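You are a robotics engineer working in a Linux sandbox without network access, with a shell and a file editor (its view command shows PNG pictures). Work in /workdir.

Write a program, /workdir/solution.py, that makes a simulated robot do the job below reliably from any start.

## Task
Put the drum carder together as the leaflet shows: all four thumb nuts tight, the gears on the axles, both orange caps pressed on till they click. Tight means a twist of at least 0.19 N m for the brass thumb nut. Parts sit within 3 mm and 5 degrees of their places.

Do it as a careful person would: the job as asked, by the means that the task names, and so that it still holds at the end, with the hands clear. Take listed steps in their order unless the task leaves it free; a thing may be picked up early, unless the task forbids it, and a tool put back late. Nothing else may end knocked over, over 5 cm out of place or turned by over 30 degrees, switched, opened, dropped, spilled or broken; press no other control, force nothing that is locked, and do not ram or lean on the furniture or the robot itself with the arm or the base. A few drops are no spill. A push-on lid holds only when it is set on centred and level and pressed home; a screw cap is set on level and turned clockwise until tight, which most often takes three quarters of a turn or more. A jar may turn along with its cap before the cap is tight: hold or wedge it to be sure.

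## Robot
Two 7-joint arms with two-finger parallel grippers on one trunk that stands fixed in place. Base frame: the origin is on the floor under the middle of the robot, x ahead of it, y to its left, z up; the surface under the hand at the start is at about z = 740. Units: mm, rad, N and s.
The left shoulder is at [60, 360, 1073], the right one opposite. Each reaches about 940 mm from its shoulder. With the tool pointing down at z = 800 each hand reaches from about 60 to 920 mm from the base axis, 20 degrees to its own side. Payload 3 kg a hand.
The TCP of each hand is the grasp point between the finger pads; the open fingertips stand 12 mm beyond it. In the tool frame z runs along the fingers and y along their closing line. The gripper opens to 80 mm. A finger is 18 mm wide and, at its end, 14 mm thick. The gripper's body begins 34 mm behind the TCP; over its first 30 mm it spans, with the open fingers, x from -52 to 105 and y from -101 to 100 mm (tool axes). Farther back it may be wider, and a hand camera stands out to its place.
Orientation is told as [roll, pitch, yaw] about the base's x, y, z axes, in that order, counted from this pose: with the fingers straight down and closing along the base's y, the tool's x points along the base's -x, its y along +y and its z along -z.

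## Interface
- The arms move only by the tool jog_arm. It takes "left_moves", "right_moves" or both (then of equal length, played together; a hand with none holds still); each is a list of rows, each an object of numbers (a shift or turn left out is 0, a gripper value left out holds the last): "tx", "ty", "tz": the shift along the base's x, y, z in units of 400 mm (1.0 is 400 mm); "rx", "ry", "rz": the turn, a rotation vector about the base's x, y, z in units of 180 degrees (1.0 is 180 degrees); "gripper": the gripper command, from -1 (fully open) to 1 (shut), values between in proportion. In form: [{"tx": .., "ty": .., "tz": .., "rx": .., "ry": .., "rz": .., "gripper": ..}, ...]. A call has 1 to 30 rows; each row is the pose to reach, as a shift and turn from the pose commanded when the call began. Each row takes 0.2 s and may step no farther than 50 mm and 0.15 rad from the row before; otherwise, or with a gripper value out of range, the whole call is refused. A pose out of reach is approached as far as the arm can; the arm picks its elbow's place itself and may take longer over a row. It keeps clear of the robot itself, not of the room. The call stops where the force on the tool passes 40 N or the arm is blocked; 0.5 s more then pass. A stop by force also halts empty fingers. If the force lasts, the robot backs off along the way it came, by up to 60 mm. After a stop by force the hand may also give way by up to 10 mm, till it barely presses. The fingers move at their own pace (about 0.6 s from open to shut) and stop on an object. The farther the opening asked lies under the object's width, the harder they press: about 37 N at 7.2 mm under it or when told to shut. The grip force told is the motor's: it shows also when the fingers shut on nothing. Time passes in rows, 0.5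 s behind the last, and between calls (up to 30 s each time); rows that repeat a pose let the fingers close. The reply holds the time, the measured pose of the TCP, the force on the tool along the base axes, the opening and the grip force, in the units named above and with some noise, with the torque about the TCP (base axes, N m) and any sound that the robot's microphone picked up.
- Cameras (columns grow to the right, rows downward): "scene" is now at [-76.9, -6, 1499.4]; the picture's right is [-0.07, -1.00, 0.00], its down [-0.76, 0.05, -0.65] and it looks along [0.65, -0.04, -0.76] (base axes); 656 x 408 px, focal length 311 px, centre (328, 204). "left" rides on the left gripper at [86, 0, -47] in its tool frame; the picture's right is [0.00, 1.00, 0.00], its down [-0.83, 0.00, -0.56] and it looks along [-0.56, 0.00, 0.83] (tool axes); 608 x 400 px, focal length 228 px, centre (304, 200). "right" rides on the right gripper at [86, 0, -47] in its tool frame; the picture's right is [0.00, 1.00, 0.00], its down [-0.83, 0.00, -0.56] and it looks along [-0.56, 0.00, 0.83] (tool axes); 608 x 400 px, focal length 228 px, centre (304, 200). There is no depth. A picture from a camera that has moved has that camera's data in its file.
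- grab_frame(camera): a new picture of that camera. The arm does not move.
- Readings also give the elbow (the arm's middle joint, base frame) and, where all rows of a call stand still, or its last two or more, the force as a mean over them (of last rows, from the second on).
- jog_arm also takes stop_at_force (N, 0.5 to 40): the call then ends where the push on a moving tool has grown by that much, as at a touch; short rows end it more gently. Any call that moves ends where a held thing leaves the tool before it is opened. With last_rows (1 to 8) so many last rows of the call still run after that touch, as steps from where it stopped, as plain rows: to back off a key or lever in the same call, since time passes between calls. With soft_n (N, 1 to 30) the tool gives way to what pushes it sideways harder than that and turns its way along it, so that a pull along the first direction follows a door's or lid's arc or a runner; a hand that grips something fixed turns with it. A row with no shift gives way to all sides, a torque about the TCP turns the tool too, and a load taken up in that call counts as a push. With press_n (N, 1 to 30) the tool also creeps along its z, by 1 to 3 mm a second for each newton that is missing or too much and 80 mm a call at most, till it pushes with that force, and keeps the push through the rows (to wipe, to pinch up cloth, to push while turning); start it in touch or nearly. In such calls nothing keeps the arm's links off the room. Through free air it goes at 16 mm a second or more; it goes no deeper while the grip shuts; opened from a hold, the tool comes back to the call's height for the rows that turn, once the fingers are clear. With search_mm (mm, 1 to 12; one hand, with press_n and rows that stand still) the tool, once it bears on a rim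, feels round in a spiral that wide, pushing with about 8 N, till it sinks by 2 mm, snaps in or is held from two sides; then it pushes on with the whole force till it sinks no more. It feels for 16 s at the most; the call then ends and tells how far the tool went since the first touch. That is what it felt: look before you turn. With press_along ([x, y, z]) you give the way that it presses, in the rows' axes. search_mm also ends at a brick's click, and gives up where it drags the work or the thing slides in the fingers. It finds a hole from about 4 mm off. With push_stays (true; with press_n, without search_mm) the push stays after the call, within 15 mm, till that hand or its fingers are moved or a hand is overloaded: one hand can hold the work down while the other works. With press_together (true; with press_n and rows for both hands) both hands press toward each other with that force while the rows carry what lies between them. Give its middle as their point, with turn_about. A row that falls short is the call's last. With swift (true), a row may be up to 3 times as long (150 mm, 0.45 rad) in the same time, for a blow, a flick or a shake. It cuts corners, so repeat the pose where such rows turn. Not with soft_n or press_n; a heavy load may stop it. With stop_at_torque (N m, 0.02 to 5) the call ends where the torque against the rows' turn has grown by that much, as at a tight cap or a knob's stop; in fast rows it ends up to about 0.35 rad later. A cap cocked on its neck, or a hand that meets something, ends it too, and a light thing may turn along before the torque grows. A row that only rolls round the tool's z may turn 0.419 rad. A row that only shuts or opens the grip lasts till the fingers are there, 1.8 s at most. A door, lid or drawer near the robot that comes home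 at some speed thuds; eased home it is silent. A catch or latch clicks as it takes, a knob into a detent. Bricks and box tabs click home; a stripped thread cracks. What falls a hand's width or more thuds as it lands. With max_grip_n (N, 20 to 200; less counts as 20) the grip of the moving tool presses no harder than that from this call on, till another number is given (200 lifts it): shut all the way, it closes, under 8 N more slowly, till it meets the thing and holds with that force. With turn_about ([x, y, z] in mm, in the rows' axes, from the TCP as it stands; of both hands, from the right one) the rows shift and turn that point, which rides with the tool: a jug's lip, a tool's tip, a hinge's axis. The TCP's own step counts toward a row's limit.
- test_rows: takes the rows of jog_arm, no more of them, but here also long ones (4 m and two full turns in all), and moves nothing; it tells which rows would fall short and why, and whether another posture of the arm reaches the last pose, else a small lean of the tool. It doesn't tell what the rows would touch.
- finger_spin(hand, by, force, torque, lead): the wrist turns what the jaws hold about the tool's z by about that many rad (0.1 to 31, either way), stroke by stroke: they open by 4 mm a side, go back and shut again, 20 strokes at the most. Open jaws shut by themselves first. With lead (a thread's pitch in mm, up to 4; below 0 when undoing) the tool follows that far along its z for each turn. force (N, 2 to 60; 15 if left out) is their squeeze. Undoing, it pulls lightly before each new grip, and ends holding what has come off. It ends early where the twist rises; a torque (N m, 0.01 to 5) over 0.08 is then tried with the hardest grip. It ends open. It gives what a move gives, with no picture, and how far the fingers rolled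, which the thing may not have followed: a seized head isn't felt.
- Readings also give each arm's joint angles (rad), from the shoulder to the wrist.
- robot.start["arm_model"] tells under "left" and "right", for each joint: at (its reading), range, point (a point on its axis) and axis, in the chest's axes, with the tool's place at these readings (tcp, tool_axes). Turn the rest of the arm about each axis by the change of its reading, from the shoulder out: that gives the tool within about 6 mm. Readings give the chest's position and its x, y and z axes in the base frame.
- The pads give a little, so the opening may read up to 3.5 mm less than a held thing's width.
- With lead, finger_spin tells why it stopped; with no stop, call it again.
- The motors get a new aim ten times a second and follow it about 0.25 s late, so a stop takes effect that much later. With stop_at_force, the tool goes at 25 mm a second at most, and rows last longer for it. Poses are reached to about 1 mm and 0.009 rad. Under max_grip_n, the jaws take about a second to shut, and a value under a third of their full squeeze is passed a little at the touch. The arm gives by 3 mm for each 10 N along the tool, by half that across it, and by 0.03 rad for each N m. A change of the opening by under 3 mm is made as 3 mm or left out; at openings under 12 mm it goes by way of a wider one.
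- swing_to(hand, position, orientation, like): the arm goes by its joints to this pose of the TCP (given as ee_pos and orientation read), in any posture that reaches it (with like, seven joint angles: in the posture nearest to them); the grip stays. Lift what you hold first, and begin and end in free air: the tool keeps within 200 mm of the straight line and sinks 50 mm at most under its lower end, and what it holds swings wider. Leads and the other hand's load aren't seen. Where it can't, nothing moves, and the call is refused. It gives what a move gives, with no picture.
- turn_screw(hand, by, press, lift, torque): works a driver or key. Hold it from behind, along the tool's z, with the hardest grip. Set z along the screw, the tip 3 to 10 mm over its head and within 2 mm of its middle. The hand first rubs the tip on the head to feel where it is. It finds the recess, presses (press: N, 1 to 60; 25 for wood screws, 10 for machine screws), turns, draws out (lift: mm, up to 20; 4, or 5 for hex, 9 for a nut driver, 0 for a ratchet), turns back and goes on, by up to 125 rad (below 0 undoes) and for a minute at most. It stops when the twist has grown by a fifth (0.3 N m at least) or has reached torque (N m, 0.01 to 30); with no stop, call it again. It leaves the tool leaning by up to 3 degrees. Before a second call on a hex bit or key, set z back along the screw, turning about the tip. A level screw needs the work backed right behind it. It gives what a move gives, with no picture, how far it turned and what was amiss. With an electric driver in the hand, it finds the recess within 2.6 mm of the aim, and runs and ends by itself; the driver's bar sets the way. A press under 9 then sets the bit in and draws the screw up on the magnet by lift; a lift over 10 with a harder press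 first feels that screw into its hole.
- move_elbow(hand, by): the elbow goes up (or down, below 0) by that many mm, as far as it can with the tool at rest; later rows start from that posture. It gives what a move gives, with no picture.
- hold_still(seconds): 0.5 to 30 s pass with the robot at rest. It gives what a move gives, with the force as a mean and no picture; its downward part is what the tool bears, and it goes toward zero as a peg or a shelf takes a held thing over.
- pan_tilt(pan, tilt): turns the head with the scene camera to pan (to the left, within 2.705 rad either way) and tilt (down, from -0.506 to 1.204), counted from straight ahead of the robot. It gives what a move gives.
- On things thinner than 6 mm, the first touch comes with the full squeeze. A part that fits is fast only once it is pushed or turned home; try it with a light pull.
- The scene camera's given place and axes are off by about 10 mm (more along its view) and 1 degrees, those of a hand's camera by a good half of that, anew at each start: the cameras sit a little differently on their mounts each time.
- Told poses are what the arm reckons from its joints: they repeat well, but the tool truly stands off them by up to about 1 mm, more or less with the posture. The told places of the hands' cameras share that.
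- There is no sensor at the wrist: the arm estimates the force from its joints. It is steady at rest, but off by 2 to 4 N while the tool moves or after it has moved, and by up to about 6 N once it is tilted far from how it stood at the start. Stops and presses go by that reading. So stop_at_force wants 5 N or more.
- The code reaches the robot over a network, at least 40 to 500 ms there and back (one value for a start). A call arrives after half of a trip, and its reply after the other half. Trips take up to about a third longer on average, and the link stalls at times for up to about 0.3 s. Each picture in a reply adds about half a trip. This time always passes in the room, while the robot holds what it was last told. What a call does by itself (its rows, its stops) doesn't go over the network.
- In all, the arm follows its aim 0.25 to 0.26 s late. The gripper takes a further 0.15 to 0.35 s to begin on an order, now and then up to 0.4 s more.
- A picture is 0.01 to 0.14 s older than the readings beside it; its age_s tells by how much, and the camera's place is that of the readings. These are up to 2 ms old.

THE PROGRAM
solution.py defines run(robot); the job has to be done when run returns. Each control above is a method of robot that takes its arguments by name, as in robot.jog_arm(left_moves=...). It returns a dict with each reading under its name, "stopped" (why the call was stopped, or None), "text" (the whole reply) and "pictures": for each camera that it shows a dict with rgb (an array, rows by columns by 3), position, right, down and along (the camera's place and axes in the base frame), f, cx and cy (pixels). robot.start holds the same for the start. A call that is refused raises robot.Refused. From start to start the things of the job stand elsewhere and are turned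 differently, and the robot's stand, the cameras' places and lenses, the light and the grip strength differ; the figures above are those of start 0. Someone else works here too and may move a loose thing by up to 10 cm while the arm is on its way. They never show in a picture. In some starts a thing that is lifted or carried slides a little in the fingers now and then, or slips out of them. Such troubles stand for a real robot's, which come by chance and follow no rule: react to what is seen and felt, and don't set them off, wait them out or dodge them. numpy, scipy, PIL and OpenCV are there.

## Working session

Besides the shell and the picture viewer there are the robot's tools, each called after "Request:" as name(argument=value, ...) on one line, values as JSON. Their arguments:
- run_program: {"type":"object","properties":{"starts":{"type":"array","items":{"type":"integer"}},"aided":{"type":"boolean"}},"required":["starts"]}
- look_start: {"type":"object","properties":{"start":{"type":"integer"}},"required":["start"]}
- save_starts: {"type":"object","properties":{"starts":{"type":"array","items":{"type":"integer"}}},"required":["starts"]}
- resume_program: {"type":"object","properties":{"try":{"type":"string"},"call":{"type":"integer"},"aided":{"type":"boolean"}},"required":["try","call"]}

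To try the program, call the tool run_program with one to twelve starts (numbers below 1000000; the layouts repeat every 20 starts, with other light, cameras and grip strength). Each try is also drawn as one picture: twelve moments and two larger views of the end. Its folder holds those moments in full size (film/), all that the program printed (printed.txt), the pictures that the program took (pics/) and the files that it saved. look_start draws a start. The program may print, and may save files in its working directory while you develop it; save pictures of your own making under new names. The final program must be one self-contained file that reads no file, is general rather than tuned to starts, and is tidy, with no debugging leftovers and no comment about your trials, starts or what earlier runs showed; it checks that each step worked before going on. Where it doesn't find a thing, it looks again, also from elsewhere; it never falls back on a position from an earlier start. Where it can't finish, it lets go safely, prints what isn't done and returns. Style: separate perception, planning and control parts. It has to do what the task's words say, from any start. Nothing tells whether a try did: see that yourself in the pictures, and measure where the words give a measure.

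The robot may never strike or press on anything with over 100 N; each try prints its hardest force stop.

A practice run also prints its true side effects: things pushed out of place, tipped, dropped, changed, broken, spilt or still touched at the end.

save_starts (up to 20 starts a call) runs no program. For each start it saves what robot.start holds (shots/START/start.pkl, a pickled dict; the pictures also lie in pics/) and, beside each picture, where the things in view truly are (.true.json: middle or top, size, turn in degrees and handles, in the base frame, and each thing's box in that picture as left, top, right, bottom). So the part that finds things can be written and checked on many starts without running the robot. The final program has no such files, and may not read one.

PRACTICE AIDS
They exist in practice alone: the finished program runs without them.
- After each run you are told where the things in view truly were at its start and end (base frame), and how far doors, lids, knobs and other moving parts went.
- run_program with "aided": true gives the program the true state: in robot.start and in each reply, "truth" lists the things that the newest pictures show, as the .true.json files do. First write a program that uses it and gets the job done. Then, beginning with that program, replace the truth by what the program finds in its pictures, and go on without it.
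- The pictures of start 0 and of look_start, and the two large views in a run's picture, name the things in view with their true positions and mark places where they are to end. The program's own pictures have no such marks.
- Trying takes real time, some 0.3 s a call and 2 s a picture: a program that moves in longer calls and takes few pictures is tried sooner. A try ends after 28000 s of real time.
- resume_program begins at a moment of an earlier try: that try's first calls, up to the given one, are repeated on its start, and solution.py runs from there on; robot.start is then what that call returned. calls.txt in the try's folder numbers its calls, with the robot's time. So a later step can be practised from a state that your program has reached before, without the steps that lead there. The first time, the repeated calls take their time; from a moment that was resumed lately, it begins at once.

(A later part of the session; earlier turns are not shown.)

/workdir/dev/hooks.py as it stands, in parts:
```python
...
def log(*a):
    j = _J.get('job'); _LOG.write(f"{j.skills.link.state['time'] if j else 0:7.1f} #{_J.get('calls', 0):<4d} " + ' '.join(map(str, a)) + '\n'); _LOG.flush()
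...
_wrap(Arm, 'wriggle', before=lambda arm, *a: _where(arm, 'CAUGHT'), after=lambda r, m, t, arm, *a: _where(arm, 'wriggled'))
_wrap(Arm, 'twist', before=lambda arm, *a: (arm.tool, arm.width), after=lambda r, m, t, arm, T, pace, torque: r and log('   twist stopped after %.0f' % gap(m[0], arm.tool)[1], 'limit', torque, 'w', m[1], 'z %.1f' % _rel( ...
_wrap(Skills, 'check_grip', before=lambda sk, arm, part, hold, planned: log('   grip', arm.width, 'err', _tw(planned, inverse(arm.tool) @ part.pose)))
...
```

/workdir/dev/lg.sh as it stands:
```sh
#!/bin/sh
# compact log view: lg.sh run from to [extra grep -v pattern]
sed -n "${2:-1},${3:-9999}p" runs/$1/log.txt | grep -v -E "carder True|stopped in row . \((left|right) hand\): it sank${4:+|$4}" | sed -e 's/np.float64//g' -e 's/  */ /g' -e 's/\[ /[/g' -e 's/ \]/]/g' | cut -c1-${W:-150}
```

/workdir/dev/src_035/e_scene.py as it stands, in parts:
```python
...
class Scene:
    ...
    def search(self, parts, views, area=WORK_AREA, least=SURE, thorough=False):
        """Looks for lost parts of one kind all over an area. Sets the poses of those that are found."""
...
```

```bash
cd /workdir; for r in 404 400 406; do echo "== $r"; grep -E "SCREW|twist stopped|MOUNTED|trace" runs/035_start$r/log.txt | grep -B0 -E "SCREW|twist|MOUNTED|trace" | awk '/MOUNTED/ || /SCREW/ || /twist/ || /trace/' | sed -e 's/  */ /g' -e 's/twist stopped after/T/' | cut -c1-90 | awk -v r=$r '(r==404) || /MOUNTED thumb|MOUNTED bear|MOUNTED drum g/' ; done | head -130; ls runs/035_start404
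```

```text
== 404
 209.4 #111 trace 2 r0.87 [ 0.7 -33.4 31.9 0.4 0. 0.1] v 35
 209.4 #111 MOUNTED side wall (0, -34.0, 31)
 266.4 #145 trace 2 r0.91 [ 0.3 34.2 31.5 0.1 0.1 -0.2] v 45
 266.4 #145 MOUNTED side wall (0, 34.0, 31)
 354.9 #207 trace 2 r0.87 [-102.1 0.4 1. 0.7 0.1 0.2] v 65
 354.9 #207 MOUNTED feed chute (-102.0, 0, 0)
 406.3 #241 trace 2 r0.85 [-51.6 0.1 57.5 -0.1 0.1 0.1] v 75
 406.3 #241 MOUNTED small drum (-51.0, 0, 56.5)
 451.4 #273 trace 2 r0.84 [17.7 0.8 56.9 1.3 -0. -0.7] v 85
 451.4 #273 MOUNTED large drum (18.0, 0, 56.5)
 504.4 #308 trace 2 r0.92 [ -0.4 -34.4 69.7 0.2 0.2 0. ] v 95
 504.4 #308 MOUNTED bearing rail (0, -34.0, 69)
 604.2 #373 trace 2 r0.93 [ 0. 33.9 71.5 -3.3 -0.3 -0. ] v 115
 604.2 #373 MOUNTED bearing rail (0, 34.0, 69)
 651.0 #405 trace 2 r0.84 [-76. -0.2 81.5 -0.2 -2.3 0.2] v 125
 651.0 #405 MOUNTED drum guard (-76.0, 0, 81)
 693.3 #436 trace 2 r0.89 [76.1 0.2 81. -0.2 0.7 -0.1] v 135
 693.3 #436 MOUNTED brush bar (76.0, 0, 81)
 830.2 #503 trace 2 r0.87 [-76.1 -34.6 100. -1. -0.6 -30. ] v 161
 830.2 #503 SCREW (-76.0, -34.0, 93)
 845.4 #512 trace 1 r0.93 [-75.7 -34. 99.3 -1. 1.5 -30. ] v 164
 892.8 #525 T 52 limit 0.2 w 25.2 z 109.0
 898.6 #527 T 13 limit 0.22 w 24.8 z 109.1
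 933.1 #537 T 13 limit 0.2 w 24.8 z 108.3
 938.0 #539 T 4 limit 0.22 w 24.8 z 107.7
 978.5 #551 T 19 limit 0.2 w 25.2 z 107.4
 994.6 #555 T 129 limit 0.2 w 24.8 z 106.6
 1025.8 #563 T 104 limit 0.2 w 25.2 z 105.5
 1035.0 #565 T 29 limit 0.22 w 24.5 z 106.2
 1039.5 #567 T 1 limit 0.35 w 24.5 z 106.0
 1043.2 #569 T 3 limit 0.22 w 24.5 z 105.9
 1051.5 #577 trace 2 r0.96 [-75.6 -34.1 93.3 -0.2 1.1 0. ] v 167
 1051.5 #577 MOUNTED thumb nut (-76.0, -34.0, 93)
 1100.1 #609 trace 2 r0.89 [-75.2 33.9 99.3 -1.8 1.2 -60. ] v 177
 1100.1 #609 SCREW (-76.0, 34.0, 93)
 1112.2 #617 trace 1 r0.86 [-76.2 33.4 99.5 -0.9 0.7 -60. ] v 180
 1180.5 #636 T 105 limit 0.2 w 25.2 z 108.1
 1202.3 #642 T 81 limit 0.2 w 25.2 z 107.4
 1210.0 #644 T 21 limit 0.22 w 24.8 z 108.1
 1223.8 #648 T 16 limit 0.22 w 24.5 z 108.1
 1232.0 #656 trace 2 r0.88 [-76.1 33.3 95.1 1.9 -0.3 0. ] v 183
 1232.0 #656 MOUNTED thumb nut (-76.0, 34.0, 93)
 1348.8 #721 trace 2 r0.87 [ 76.5 -34.1 99.3 -1.5 1. -10. ] v 205
 1348.8 #721 SCREW (76.0, -34.0, 93)
 1357.2 #727 trace 1 r0.88 [ 75.8 -34.4 99.4 -2. -0.7 -10. ] v 208
 1373.3 #732 T 53 limit 0.2 w 24.8 z 111.1
 1414.6 #744 T 21 limit 0.2 w 24.8 z 109.2
 1434.6 #750 T 43 limit 0.2 w 24.8 z 109.0
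 1470.3 #760 T 36 limit 0.2 w 25.2 z 107.3
 1483.5 #764 T 50 limit 0.2 w 24.8 z 107.7
 1503.6 #770 T 111 limit 0.2 w 24.5 z 106.8
 1518.5 #774 T 82 limit 0.2 w 24.8 z 107.0
 1539.2 #780 T 58 limit 0.2 w 24.5 z 106.3
 1543.0 #782 T 2 limit 0.22 w 24.1 z 106.5
 1547.3 #784 T 4 limit 0.35 w 24.1 z 106.4
 1551.8 #786 T 5 limit 0.22 w 24.1 z 106.4
 1560.1 #794 trace 2 r0.92 [ 76.2 -34.3 93.1 1.3 -1.5 -0. ] v 211
 1560.1 #794 MOUNTED thumb nut (76.0, -34.0, 93)
 1691.7 #866 trace 2 r0.89 [ 76.3 34.2 99.2 -2.1 -0.8 150. ] v 235
 1691.7 #866 SCREW (76.0, 34.0, 93)
 1706.7 #875 trace 1 r0.90 [ 76.9 34. 99.2 0.5 -0.7 150. ] v 238
 1742.7 #884 T 139 limit 0.2 w 25.2 z 109.0
 1749.0 #886 T 4 limit 0.22 w 25.2 z 110.3
 1784.8 #896 T 58 limit 0.2 w 25.2 z 108.4
 1823.0 #906 T 43 limit 0.2 w 25.5 z 107.0
 1837.3 #910 T 41 limit 0.2 w 24.8 z 107.6
 1841.6 #912 T 3 limit 0.22 w 25.2 z 107.7
 1854.0 #916 T 4 limit 0.22 w 25.2 z 107.8
 1862.2 #924 trace 2 r0.92 [76.8 33.7 94.8 -0.1 1.9 0. ] v 241
 1862.2 #924 MOUNTED thumb nut (76.0, 34.0, 93)
 1927.7 #960 trace 2 r0.85 [ 17.5 -59.4 56.3 -0.3 -10.1 0.2] v 251
 1927.7 #960 MOUNTED crank gear (18.0, -59, 56.5)
 1984.0 #996 trace 2 r0.86 [-50.2 -59.7 57.8 -0.4 1. 0.3] v 261
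 1984.0 #996 MOUNTED white gear (-51.0, -59, 56.5)
 2058.0 #1042 trace 2 r0.80 [-51.3 -85.8 57. 0.5 -39.8 -0.5] v 273
 2058.0 #1042 MOUNTED axle cap (-51.0, -85.5, 56.5)
 2188.1 #1127 trace 2 r0.74 [ 18.5 -85.6 56.6 4.5 9.9 -1.2] v 300
 2188.1 #1127 MOUNTED axle cap (18.0, -85.5, 56.5)
== 400
 647.1 #370 MOUNTED bearing rail (0, 34.0, 69)
 786.6 #453 MOUNTED bearing rail (0, -34.0, 69)
 837.1 #486 MOUNTED drum guard (-76.0, 0, 81)
 1105.5 #608 MOUNTED thumb nut (-76.0, -34.0, 93)
 1366.9 #711 MOUNTED thumb nut (-76.0, 34.0, 93)
 1625.4 #829 MOUNTED thumb nut (76.0, 34.0, 93)
 1898.9 #952 MOUNTED thumb nut (76.0, -34.0, 93)
== 406
 555.6 #362 MOUNTED bearing rail (0, -34.0, 69)
 653.7 #432 MOUNTED bearing rail (0, 34.0, 69)
 695.2 #464 MOUNTED drum guard (-76.0, 0, 81)
 971.8 #594 MOUNTED thumb nut (76.0, -34.0, 93)
 1162.5 #681 MOUNTED thumb nut (76.0, 34.0, 93)
 1390.4 #781 MOUNTED thumb nut (-76.0, -34.0, 93)
 1661.1 #895 MOUNTED thumb nut (-76.0, 34.0, 93)
calls.txt
film
film.png
log.txt
pics
printed.txt
solution.py
views.pkl
```

```bash
cd /workdir; W=170 sh dev/lg.sh 035_start404 124 175; cat runs/035_start404/printed.txt | tail -30
```

```text
 495.9 #300 felt [-0.6 -0.7 10.7 0.4 0. 0.4] F [-0.3 -0.9 3.8]
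 495.9 #300 letting go [-0.6 -0.7 10.7 0.4 0. 0.4] F [-0.3 -0.9 3.8]
 504.4 #308 trace 2 r0.92 [-0.4 -34.4 69.7 0.2 0.2 0.] v 95
 504.4 #308 MOUNTED bearing rail (0, -34.0, 69)
 504.4 #308 == bearing rail
 504.4 #308 PLAN bearing rail left pick [-136 71 26] y90 l[-10 0] o30 | put [-176 72 25] y90 l[-10 0] short 4.0 bs None SPARE 
 519.1 #310 swing_to None left [697.1, 88.7, 990.4] [0.36, 0.64, 0.05, 1.31, -0.01, 1.37, 0.09] [0.4, 0.64, 0.0, 1.32, 0.01, 1.36, 0.08]
 523.2 #314 follow [0.5 0.2 -1.3 0. 0.1 -0.2] r0.96 v 97
 525.2 #316 follow [0.1 0. -0. -0. 0. -0.] r0.96 v 98
 530.2 #318 grip 13.6 err [-0.3 0.3 0.1 0.1 0.1 0.]
 543.2 #330 lined up [-0.5 0.7 12.3 -0. 0.2 -0.] F [0.6 -0.3 0.8]
 544.9 #331 letting go [-0.2 0.2 3.7 -0. 0.2 -0.2] F [-0.1 -1.6 -0.2]
 553.1 #339 follow [-0.2 0.2 0.9 0.1 0. -0.6] r0.95 v 105
 553.1 #339 == bearing rail
 553.1 #339 PLAN bearing rail left pick [-177 -45 26] y89 l[10 0] o30 | put [-37 34 80] y0 l[0 -10] short 12.0 bs None seat 
 561.3 #345 follow [0.7 -0.4 -0.5 0. -0. -0.] r0.94 v 107
 563.4 #347 follow [-0. 0. -0. -0. -0. 0.] r0.95 v 108
 568.8 #349 grip 12.9 err [-0.4 -0. 0. 0.1 0.1 0.]
 587.7 #363 lined up [-0.1 -0.3 42.8 -0.1 -0.4 0.1] F [0.1 -1.1 0.9]
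 590.5 #364 CAUGHT [-0. 0.4 21.2 -0.1 -0.3 0.1] F [-0.3 -1.5 1.9]
 596.0 #365 felt [-0.1 -0.3 8.2 -0.6 -0.3 0.] F [-0.1 -1.3 2.1]
 596.0 #365 letting go [-0.1 -0.3 8.2 -0.6 -0.3 0.] F [-0.1 -1.3 2.1]
 604.2 #373 trace 2 r0.93 [0. 33.9 71.5 -3.3 -0.3 -0.] v 115
 604.2 #373 MOUNTED bearing rail (0, 34.0, 69)
 604.2 #373 == drum guard
 604.2 #373 PLAN drum guard left pick [-185 -162 19] y90 l[0 0] o30 | put [-76 36 87] y90 l[0 0] short 4.0 bs None seat 
 611.0 #375 swing_to None left [489.8, 208.6, 990.3] [0.28, -0.16, 0.05, 2.48, 0.02, 0.82, 0.01] [0.34, -0.16, 0.0, 2.48, 0.0, 0.82, 0.02]
 614.7 #379 follow [0.3 -0. -0.3 -0. 0. 0.1] r0.83 v 117
 616.7 #381 follow [0.1 0.1 -0. -0. 0. -0.] r0.83 v 118
 622.0 #383 grip 12.9 err [-0.6 -0.1 0.3 -0. 0. -0.]
 636.4 #395 lined up [0.3 -0.1 28.3 -0.1 -0. -0.1] F [0.8 -2.3 -0.5]
 639.1 #396 CAUGHT [0.1 -0.2 8.4 -0.1 -0. -0.1] F [1.1 0.1 1.2]
 642.7 #397 felt [-0.7 -0.1 2.2 -0.3 -1.3 0.3] F [-2. -0.7 2.8]
 642.7 #397 letting go [-0.7 -0.1 2.2 -0.3 -1.3 0.3] F [-2. -0.7 2.8]
 651.0 #405 trace 2 r0.84 [-76. -0.2 81.5 -0.2 -2.3 0.2] v 125
 651.0 #405 MOUNTED drum guard (-76.0, 0, 81)
 651.0 #405 == brush bar
 651.0 #405 PLAN brush bar left pick [-117 -162 21] y90 l[-5 0] o30 | put [76 37 89] y90 l[-5 0] short 4.0 bs None seat 
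 659.4 #410 follow [0.1 0.3 -0.4 0. 0. 0.] r0.90 v 127
 661.5 #412 follow [-0. -0. 0. -0. 0. 0.] r0.91 v 128
 666.6 #414 grip 12.9 err [0.2 0.1 -0.1 0. -0.1 -0.1]
The drum carder is put together.
```

View /workdir/runs/035_start404/film.png

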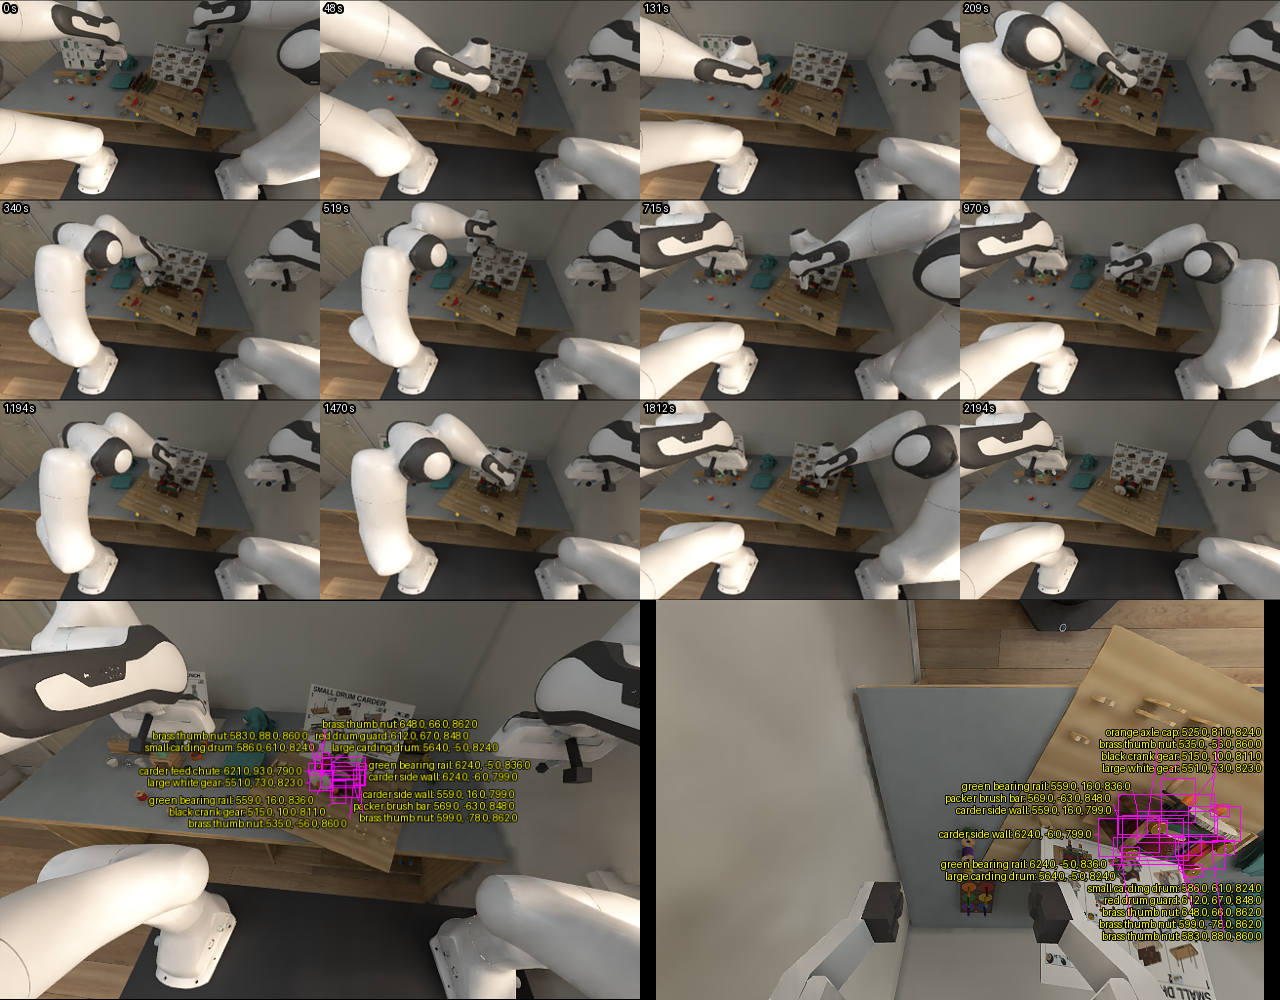

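```bash
cd /workdir; cat > /tmp/nuts.py <<'E'
import re,sys,glob
for run in sorted(glob.glob('runs/%s_start*'%sys.argv[1])):
    L=open(run+'/log.txt').read().split('\n'); cur=None
    for l in L:
        if 'SCREW' in l: cur=[l.split('SCREW')[1].strip()]; t0=float(l.split()[0]); side='?'; tr=[]
        elif cur is not None:
            m=re.search(r'#(\d+) +twist stopped after (\d+) limit ([\d.]+) w ([\d.]+) z ([\d.]+)',l)
            if m: cur.append('%s:%s%s'%(m[1][-2:],{'0.2':'r','0.22':'P','0.35':'H'}[m[3]],m[2]))
            m=re.search(r'\((left|right) hand\): the torque',l)
            if m: side=m[1][0]
            m=re.search(r'trace \d r([\d.]+) \[(.*?)\]',l)
            if m: tr.append(m[2].split()[2])
            if 'MOUNTED' in l or '==' in l or 'SETBACK' in l:
                print(run[-3:],side,cur[0][1:-5].replace('.0',''),' '.join(cur[1:][-8:]),'| z',tr,'%ds'%(float(l.split()[0])-t0), l.split(':')[-1] if 'SETB' in l else ''); cur=None
E
python3 /tmp/nuts.py 035
```

```text
400 l -76, -34 96:P12 98:H26 00:P0 | z ['99.1', '93.3'] 165s 
400 r -76, 34 63:P14 79:r115 81:P16 89:r138 97:r82 99:P1 01:H12 03:P4 | z ['98.8', '93.3'] 208s 
400 r 76, 34 05:r76 15:r73 17:P3 21:P7 | z ['99.', '93.5'] 156s 
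400 r 76, -34 06:r42 34:r138 38:r26 40:P3 42:H2 44:P2 | z ['99.4', '93.'] 168s 
402 r -76, -34 53:r43 67:P16 69:H9 71:P2 | z ['99.3', '93.5'] 147s 
402 l 76, -34 27:r68 53:r137 55:P6 57:H14 59:P5 | z ['99.3', '93.'] 153s 
402 r -76, 34 16:r128 22:r39 26:r50 28:P13 32:P26 | z ['99.1', '96.8'] 99s 
402 l -76, 34 74:r21 76:P2 78:H9 80:P2 | z ['97.3', '93.4'] 116s 
402 r 76, 34 91:r88 97:r118 01:r116 03:P2 05:H30 07:P1 | z ['99.8', '92.9'] 161s 
403 l -76, -34 69:r49 85:r98 89:r5 97:r43 03:r34 05:P4 07:H10 09:P12 | z ['99.7', '93.9'] 195s 
403 l 76, -34 77:r139 97:P19 99:H23 01:P2 | z ['98.9', '93.3'] 169s 
403 l -76, 34 54:r64 82:r38 86:r45 92:r22 94:P1 96:H23 98:P1 | z ['98.9', '92.5'] 184s 
403 l 76, 34 51:r33 71:r36 89:r4 91:P21 95:P1 | z ['99.1', '93.1'] 185s 
404 r -76, -34 37:r13 39:P4 51:r19 55:r129 63:r104 65:P29 67:H1 69:P3 | z ['99.3', '93.3'] 221s 
404 l -76, 34 36:r105 42:r81 44:P21 48:P16 | z ['99.5', '95.1'] 131s 
404 l 76, -34 60:r36 64:r50 70:r111 74:r82 80:r58 82:P2 84:H4 86:P5 | z ['99.4', '93.1'] 211s 
404 r 76, 34 84:r139 86:P4 96:r58 06:r43 10:r41 12:P3 16:P4 | z ['99.2', '94.8'] 170s 
405 r -76, -34 95:r138 99:r99 13:r53 15:P8 19:P5 | z ['99.3', '96.4'] 113s 
405 r -76, -34 38:r73 52:P5 54:H13 56:P8 | z ['95.6', '93.3'] 85s 
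405 l -76, 34 15:r123 35:r92 37:P28 45:r134 47:P16 49:H17 51:P2 | z ['99.6', '93.5'] 179s 
405 r 76, -34 34:r138 36:P1 42:r30 44:P1 46:H5 48:P2 | z ['99.1', '93.1'] 160s 
405 r 76, 34 05:r47 07:P11 15:r7 17:P5 21:P2 | z ['99.6', '97.2'] 92s 
405 r 76, 34 42:r11 44:P13 62:r42 66:r37 68:P28 70:H19 72:P1 | z ['97.', '93.7'] 130s 
406 r 76, -34 70:r127 72:P15 74:H21 80:r16 82:P23 86:P24 | z ['99.6', '93.5'] 184s 
406 r 76, 34 67:r103 69:P20 71:H27 73:P4 | z ['99.6', '93.6'] 148s 
406 l -76, -34 35:r27 51:r77 57:r58 59:P4 67:r23 69:P9 71:H11 73:P3 | z ['100.', '94.3'] 181s 
406 l -76, 34 43:P12 49:r42 71:r36 73:P11 81:r42 83:P4 85:H23 87:P9 | z ['100.2', '94.'] 214s 
407 r -76, -34 91:P13 95:P16 | z ['99.3', '92.8'] 151s 
407 r -76, 34 54:r123 72:r53 84:r63 86:P6 90:P15 | z ['99.', '92.8'] 178s 
407 r 76, -34 62:r21 78:r60 80:P10 84:P17 | z ['99.', '92.8'] 179s 
407 r 76, 34 74:r83 86:r91 94:r29 06:r18 08:P20 12:P2 | z ['99.5', '93.5'] 184s 
410 r -76, -34 70:r65 74:r47 76:P11 84:r52 92:r133 94:P22 96:H2 98:P1 | z ['99.4', '94.'] 218s 
410 r -76, 34 59:r51 61:P6 65:P4 | z ['99.2', '98.2'] 67s 
410 r -76, 34 02:P8 08:r34 16:P16 20:P0 | z ['97.7', '92.8'] 165s 
410 r 76, -34 88:r98 94:r55 96:P27 24:r81 26:P16 28:H27 30:P1 | z ['99.5', '93.2'] 199s 
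410 l 76, 34 97:r71 11:r37 15:r72 19:r46 29:r74 35:P5 37:H16 39:P13 | z ['99.2', '92.5'] 224s 
416 r -76, -34 30:r24 34:r86 40:r91 42:P3 58:r8 60:P6 62:H15 64:P3 | z ['99.3', '93.4'] 203s 
416 r -76, 34 20:r30 50:r117 52:P3 54:H2 56:P5 | z ['99.4', '93.3'] 161s 
416 l 76, -34 41:P18 43:H21 45:P1 | z ['99.3', '92.8'] 149s 
416 r 76, 34 34:r47 40:r20 42:P30 48:r14 74:r11 76:P6 78:H16 80:P22 | z ['99.6', '93.'] 197s 
417 r -76, -34 36:r115 52:r119 54:P4 56:H4 58:P2 | z ['99.3', '93.3'] 160s 
417 r 76, -34 10:r136 12:P10 40:r80 44:r76 46:P4 48:H8 50:P4 | z ['99.', '93.3'] 179s 
417 r -76, 34 41:r118 43:P3 45:H13 47:P17 | z ['99.3', '93.3'] 162s 
417 ? 76, 34  | z ['99.5'] 118s  the fingers missed the nut
417 ? 76, 34  | z [] 7s  the carder was moved
417 r 76, 34 76:r39 78:P12 80:H16 82:P17 | z ['100.3', '92.8'] 68s 
```

```bash
cd /workdir; sed -n '636,650p' runs/035_start404/calls.txt | cut -c1-260; grep -l -i "torque" runs/*/printed.txt | head; grep -l "Tq\|tq " runs/*/log.txt | head; ls runs | head -50 | tr '\n' ' '
```

```text
636 1180.5 s jog_arm
637 1184.1 s jog_arm
638 1189.7 s jog_arm
639 1193.5 s jog_arm
640 1196.2 s jog_arm
641 1200.2 s jog_arm
642 1202.3 s jog_arm
643 1205.3 s jog_arm
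644 1210.0 s jog_arm
645 1213.1 s jog_arm
646 1217.5 s jog_arm
647 1220.7 s jog_arm
648 1223.8 s jog_arm
649 1225.4 s jog_arm
650 1226.6 s jog_arm
runs/003_start0/printed.txt
runs/006_start0/printed.txt
runs/007_start0/printed.txt
runs/010_start0/printed.txt
runs/011_start0/printed.txt
runs/020_start0/printed.txt
002_start1 003_start0 004_start16 005_start0 006_start0 007_start0 008_start0 009_start0 010_start0 011_start0 012_start0 013_start0 014_start0 015_start0 016_start0 017_start0 018_start0 019_start0 020_start0 021_start0 022_start102 022_start104 022_start105 022_start106 022_start108 022_start109 022_start110 022_start113 022_start116 022_start117 023_start0 024_start0 025_start0 026_start0 027_start200 027_start201 027_start202 027_start203 028_start200 029_start200 030_start204 030_start205 030_start207 030_start217 031_start108 031_start203 031_start204 031_start217 032_start204 033_start0 
```

```bash
cd /workdir; grep -n "SCREW (76.0, 34.0" runs/035_start417/log.txt; W=200 sh dev/lg.sh 035_start417 322 362 "torque grew"; grep -n "carder True" runs/035_start417/log.txt | awk '{ $1=$1; print }' | grep -v -E "\[ ?-?0\.[0-9]? +-?0\.[0-9]? " | cut -c1-100 | head -20
```

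```text
333: 1646.4 #816  SCREW (76.0, 34.0, 93)
339: 1764.4 #855  SCREW (76.0, 34.0, 93)
343: 1771.4 #861  SCREW (76.0, 34.0, 93)
 1599.8 #786 PLAN thumb nut right pick [-208 -249 17] y-140 l[-6 8] o41 | put [75 35 111] y-70 l[-9 -3] short 0.0 bs None seat 
 1606.4 #790 follow [0.3 -0.2 0.4 -0. -0. 0.] r0.91 v 209
 1610.2 #792 follow [-0. -0.1 -0.1 -0. 0. -0.] r0.89 v 210
 1618.2 #794 grip 25.0 err [0.1 0.1 -0.2 0.1 0.1 0.1]
 1636.1 #807 lined up [0.5 -0. 11.1 -0.1 0. 0.] F [-2.8 -0.5 -1.4]
 1638.1 #808 letting go [-0.1 0.5 -0.5 -0.1 0. 0.] F [-1.2 0.4 -2.3]
 1646.4 #816 trace 2 r0.88 [76.6 33.7 99.3 1.6 0.9 -160.] v 217
 1646.4 #816 == thumb nut
 1646.4 #816 SCREW (76.0, 34.0, 93)
 1654.8 #822 trace 1 r0.86 [76.9 33.6 99.5 -0.9 0.6 -160.] v 220
 1654.8 #822 follow [-0.1 -0.2 0.2 1.7 -0. 0.] r0.86 v 220
 1764.4 #855 !! SETBACK in screw_down : the fingers missed the nut
 1764.4 #855 == thumb nut
 1764.4 #855 SCREW (76.0, 34.0, 93)
 1771.4 #861 !! SETBACK in screw_down : the carder was moved
 1771.4 #861 == thumb nut
 1771.4 #861 SCREW (76.0, 34.0, 93)
 1779.3 #863 swing_to None right [695.8, -220.1, 990.1] [0.22, 0.39, -0.01, 1.75, 0.0, 1.0, -0.8] [0.22, 0.39, 0.0, 1.76, -0.0, 1.0, -0.8]
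 1784.9 #869 trace 1 r0.57 [76.4 34.5 100.3 -2.1 3.8 -159.9] v 226
 1784.9 #869 search thumb nut True cpu 4
 1784.9 #869 follow [0.8 -0.6 -5.6 -0.2 0.6 0.] r0.88 v 226
 1812.1 #876 twist stopped after 39 limit 0.2 w 24.8 z 106.8
 1817.8 #878 twist stopped after 12 limit 0.22 w 24.8 z 106.7
 1824.5 #880 twist stopped after 16 limit 0.35 w 25.0 z 105.5
 1831.3 #882 twist stopped after 17 limit 0.22 w 25.2 z 105.7
 1839.5 #890 trace 2 r0.90 [76.3 34.3 92.8 -1. 3. -0.] v 229
 1839.5 #890 MOUNTED thumb nut (76.0, 34.0, 93)
 1839.5 #890 == crank gear
 1839.5 #890 PLAN crank gear right pick [173 -203 58] y-89 l[35 1] o63 | put [17 -64 63] y-86 l[35 -10] short 0.0 bs None seat 
 1850.8 #892 swing_to None right [439.6, -218.3, 990.1] [0.35, -0.43, 0.02, 2.85, -1.04, 0.41, -1.57] [0.37, -0.43, 0.0, 2.85, -1.05, 0.42, -1.56]
75: 366.9 #190 carder True [ 1.4 -1.6 -0.7 0. ] s0.93 v 61
91: 428.6 #224 carder True [-1.7 0.9 -0.1 0.1] s0.86 v 71
105: 481.4 #258 carder True [ 1.9 -2. -0.8 -0.2] s0.85 v 81
179: 794.5 #428 carder True [-1.6 1.7 0.5 0.2] s0.80 v 131
198: 853.6 #466 carder True [ 2.2 -1.4 -1.5 -0.2] s0.83 v 143
282: 1357.3 #680 carder True [-1. 0.5 1.2 -0.1] s0.77 v 185
285: 1364.1 #684 carder True [-0.2 1.1 -0.3 0.3] s0.74 v 187
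298: 1403.4 #708 carder True [ 1.4 -1.9 -1.1 -0.3] s0.80 v 194
340: 1771.4 #861 carder True [ 25. -16. -0.1 -13.1] s0.85 v 223
345: 1784.9 #869 carder True [-0.5 1.2 -0.1 0. ] s0.86 v 226
381: 1923.4 #942 carder True [-1.9 1. 0.7 0.2] s0.81 v 245
402: 1987.2 #984 carder True [ 2.2 -2.4 -0.8 -0.2] s0.86 v 258
409: 2017.1 #1003 carder True [-2.2 2.1 0.8 0.4] s0.75 v 261
439: 2114.1 #1062 carder True [ 2.4 -1.7 -1. -0.2] s0.86 v 282
448: 2146.5 #1083 carder True [-2.2 1.5 1. 0.3] s0.72 v 285
```

```bash
cd /workdir; for r in 010 011 020; do echo == $r; grep -i -c torque runs/${r}_start0/printed.txt; grep -i torque runs/${r}_start0/printed.txt | head -8 | cut -c1-330; done; grep -n -i "torque" runs/02[3-6]_start0/log.txt runs/028*/log.txt runs/033*/log.txt| head -5 | cut -c1-200
```

```text
== 010
2
left_torque: [-0.01, 0.0, -0.01]
right_torque: [0.06, 0.05, -0.06]
== 011
2
left_torque: [0.14, 0.07, 0.05]
right_torque: [0.0, -0.14, -0.06]
== 020
3
   spin [-75.58 -35.83  95.05] zyx [166.67   0.66  -0.2 ] [-1.3  0.  -1.3] [-0.01, -0.18, -0.04] 670.4 st rose to the torque asked for
stopped: the twist at the wrist rose to the torque asked for 38.8 the twist at the wrist rose to the torque asked for [0.374, 0.557, 0.119, 1.822, -0.106, 0.775, -0.155]
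right_torque: [0.13, -0.19, -0.03]grep: runs/02[3-6]_start0/log.txt: No such file or directory
```

```bash
cd /workdir; grep -n "MOUNTED axle\|MOUNTED white\|MOUNTED crank" runs/035_start402/log.txt; n=$(grep -n "MOUNTED white\|MOUNTED crank" runs/035_start402/log.txt | tail -1 | cut -d: -f1); W=150 sh dev/lg.sh 035_start402 $n $((n+150)) "swing_to| push " 
```

```text
369: 1561.2 #860  MOUNTED crank gear (18.0, -59, 56.5)
383: 1596.4 #893  MOUNTED white gear (-51.0, -59, 56.5)
432: 1689.7 #967  MOUNTED axle cap (-51.0, -85.5, 56.5)
 1596.4 #893 MOUNTED white gear (-51.0, -59, 56.5)
 1596.4 #893 == axle cap
 1596.4 #893 PLAN axle cap left pick [-165 -131 15] y90 l[10 0] o33 | put [-55 -91 61] y94 l[11 -40] short 0.0 bs -12 seat 
 1605.0 #899 follow [1.5 -0.6 -0.6 0. 0. -0.1] r0.75 v 226
 1607.2 #901 follow [0. 0.3 -0.2 -2.9 -9. -0.1] r0.69 v 227
 1607.2 #901 !! SETBACK in take : the axle cap is not where it was
 1607.2 #901 == axle cap
 1607.2 #901 PLAN axle cap left pick [-215 -130 15] y90 l[10 0] o33 | put [-55 -91 61] y94 l[11 -40] short 0.0 bs -12 seat 
 1611.5 #905 follow [1.1 -0.5 -0.6 0. 0. 1.6] r0.79 v 229
 1613.9 #907 follow [0. 0.2 -0.2 -2.6 -8.5 -0.2] r0.74 v 230
 1613.9 #907 !! SETBACK in take : the axle cap is not where it was
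 1613.9 #907 == axle cap
 1613.9 #907 PLAN axle cap left pick [-165 -130 16] y90 l[14 0] o33 | put [-57 -90 62] y92 l[6 -50] short 0.0 bs -12 seat 
 1619.1 #911 follow [-0.4 0.3 0.7 2.9 9. 0.4] r0.71 v 232
 1619.1 #911 !! SETBACK in take : the axle cap is not where it was
 1619.1 #911 == axle cap
 1619.1 #911 PLAN axle cap left pick [-165 -129 15] y90 l[10 0] o33 | put [-55 -91 61] y94 l[11 -40] short 0.0 bs -12 seat 
 1623.9 #915 follow [0.4 -0.7 -0.4 0. 0. 0.2] r0.75 v 234
 1626.1 #917 follow [0.2 0.2 -0.4 -2.8 -8.7 -0.1] r0.69 v 235
 1626.1 #917 !! SETBACK in take : the axle cap is not where it was
 1626.1 #917 == axle cap
 1626.1 #917 PLAN axle cap left pick [-215 -130 16] y91 l[14 0] o33 | put [-57 -90 62] y92 l[6 -50] short 0.0 bs -12 seat 
 1631.0 #921 follow [-0.6 -0. 0.3 0.2 0.7 0.1] r0.77 v 237
 1633.1 #923 follow [0.3 0.4 -0.1 -0.1 -0.3 -0.2] r0.72 v 238
 1638.8 #925 grip 16.1 err [-0.3 0.3 -0.1 0. 0.1 0.1]
 1641.2 #928 !! SETBACK in travel : the left hand has no safe way
 1641.2 #928 placing ('[-57 -91 62] y92 l[6 -50]', (0.0), (-51.0, -85.5, 56.5))
 1651.7 #936 axle shift -0.1
 1666.2 #946 lined up [0.2 -14.9 0.1 -0.1 -0.2 0.2] F [1.3 0.2 -1.]
 1675.0 #954 HEARD heard: snap
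 1676.0 #955 letting go [-1.1 4.9 0.1 0. -0.2 0.2] F [-3.2 2.9 -1.6]
 1689.7 #967 trace 2 r0.71 [-51.1 -85.9 57.3 6.5 -50. 0.3] v 247
 1689.7 #967 MOUNTED axle cap (-51.0, -85.5, 56.5)
 1689.7 #967 == axle cap
 1689.7 #967 PLAN axle cap right pick [-165 -125 14] y91 l[4 0] o33 | put [-105 -250 14] y-90 l[5 0] short 0.0 bs None SPARE 
 1704.0 #974 follow [-1.5 0.9 0.2 2.7 8.7 0.3] r0.83 v 249
 1704.0 #974 !! SETBACK in take : the axle cap is not where it was
 1704.0 #974 == axle cap
 1704.0 #974 PLAN axle cap left pick [-165 -132 16] y-89 l[20 0] o33 | put [22 -92 63] y-95 l[21 29] short 0.0 bs -12 seat 
 1717.5 #981 STANCE [0. 0. 0. -51.9 -170.1 25.9] r0.87 -> 0.92
 1717.5 #981 follow [-0.1 -0.6 -1.3 -30.8 -98.8 -146.7] r0.92 v 251
 1717.5 #981 !! SETBACK in take : the axle cap is not where it was
 1717.5 #981 == axle cap
 1717.5 #981 PLAN axle cap right pick [-165 -124 16] y-89 l[0 0] o33 | put [-105 -249 16] y-90 l[0 0] short 0.0 bs None SPARE 
 1734.4 #988 follow [-0.5 1.2 1.1 -0.5 -1.6 0.4] r0.92 v 253
 1736.7 #990 follow [0. -0. 0. -0. -0.1 -0.2] r0.93 v 254
 1741.8 #992 grip 16.1 err [0.2 -0.3 -0.1 -0.1 0.3 0.1]
 1744.2 #995 !! SETBACK in travel : the right hand has no safe way
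 1744.2 #995 placing ('[-104 -248 16] y-45 l[-8 7]', (2.0), None)
 1752.8 #1004 lined up [0.3 0.1 12.1 0.2 0.1 -0.1] F [0.1 0.5 0.6]
 1754.4 #1005 letting go [0.3 0.1 1.8 0.2 0.1 -0.1] F [-0.5 1.7 1.2]
 1760.4 #1013 follow [-1.1 1.1 -0.3 0.9 -1.8 -0.3] r0.97 v 261
 1760.4 #1013 == axle cap
 1760.4 #1013 PLAN axle cap left pick [-110 -247 16] y-45 l[-13 -13] o33 | put [22 -92 63] y85 l[21 29] short 0.0 bs -12 seat 
 1774.6 #1020 follow [1.2 -0.6 0.9 -0.3 0.6 -0.4] r0.85 v 263
 1776.8 #1022 follow [0.1 -0.1 0.1 -0. 0.1 0.3] r0.85 v 264
 1782.1 #1024 grip 16.1 err [-0.3 -0.2 0. -0.3 0.1 0.1]
 1792.1 #1033 axle shift -0.9
 1809.7 #1043 lined up [0.1 -14.7 -0.1 -0. 0.1 0.3] F [1.5 0.5 -1.7]
 1811.7 #1044 CAUGHT [0.3 -14.4 0.4 -0. 0.1 0.3] F [-1.6 0. -1.2]
 1816.9 #1045 wriggled [0.5 -14.3 0.6 -0. 0.1 0.3] F [-4.8 1.1 -1.7]
 1818.2 #1046 CAUGHT [1.4 -14. 0.1 -0. 0.1 0.3] F [-0.6 0.2 -2.6]
 1824.5 #1047 wriggled [3.4 -14.1 0.2 -0. 0.1 0.3] F [-4. 1.4 -1.5]
 1825.4 #1048 CAUGHT [3.6 -14.1 0.1 -0. 0.1 0.3] F [-2.2 0.1 -1.4]
 1842.2 #1049 felt [3.5 -13.6 -2.6 0.1 0.2 -0.2] F [-6.2 0.7 0.4]
 1854.3 #1061 !! SETBACK in snap_on : the cap did not click
 1863.0 #1066 placing ('[22 -93 63] y85 l[21 29]', (0.0), (18.0, -85.5, 56.5))
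 1872.4 #1072 SLID [0.4 0.2 -0.6] v 265 272
 1872.4 #1072 placing ('[22 -92 64] y85 l[20 29]', (0.0), (18.0, -85.5, 56.5))
 1879.1 #1078 axle shift -0.8
 1893.8 #1088 lined up [0.3 -15.2 0. -0.2 0.1 0.1] F [-2. -1.8 -0.6]
 1895.0 #1089 CAUGHT [0.4 -14.4 0.2 -0.2 0.1 0.1] F [-1.8 -1.5 -0.6]
 1901.0 #1090 wriggled [2.3 -14.1 -0.4 -0.3 0.1 0.1] F [-4.6 1.6 -0.1]
 1901.9 #1091 CAUGHT [2.7 -14.2 -0.5 -0.2 0.1 0.1] F [-2.9 -0.1 -0.3]
 1907.2 #1092 wriggled [3.6 -14. -0.2 -0.3 0.1 0.1] F [-5.5 3.1 -2.]
 1908.2 #1093 CAUGHT [4.1 -14.1 -0.1 -0.4 0.1 0.1] F [-2.9 1.7 -1.7]
 1925.0 #1094 felt [3.3 -13.9 -3.1 -0.1 -0. -0.1] F [-3.9 1.1 0.1]
```

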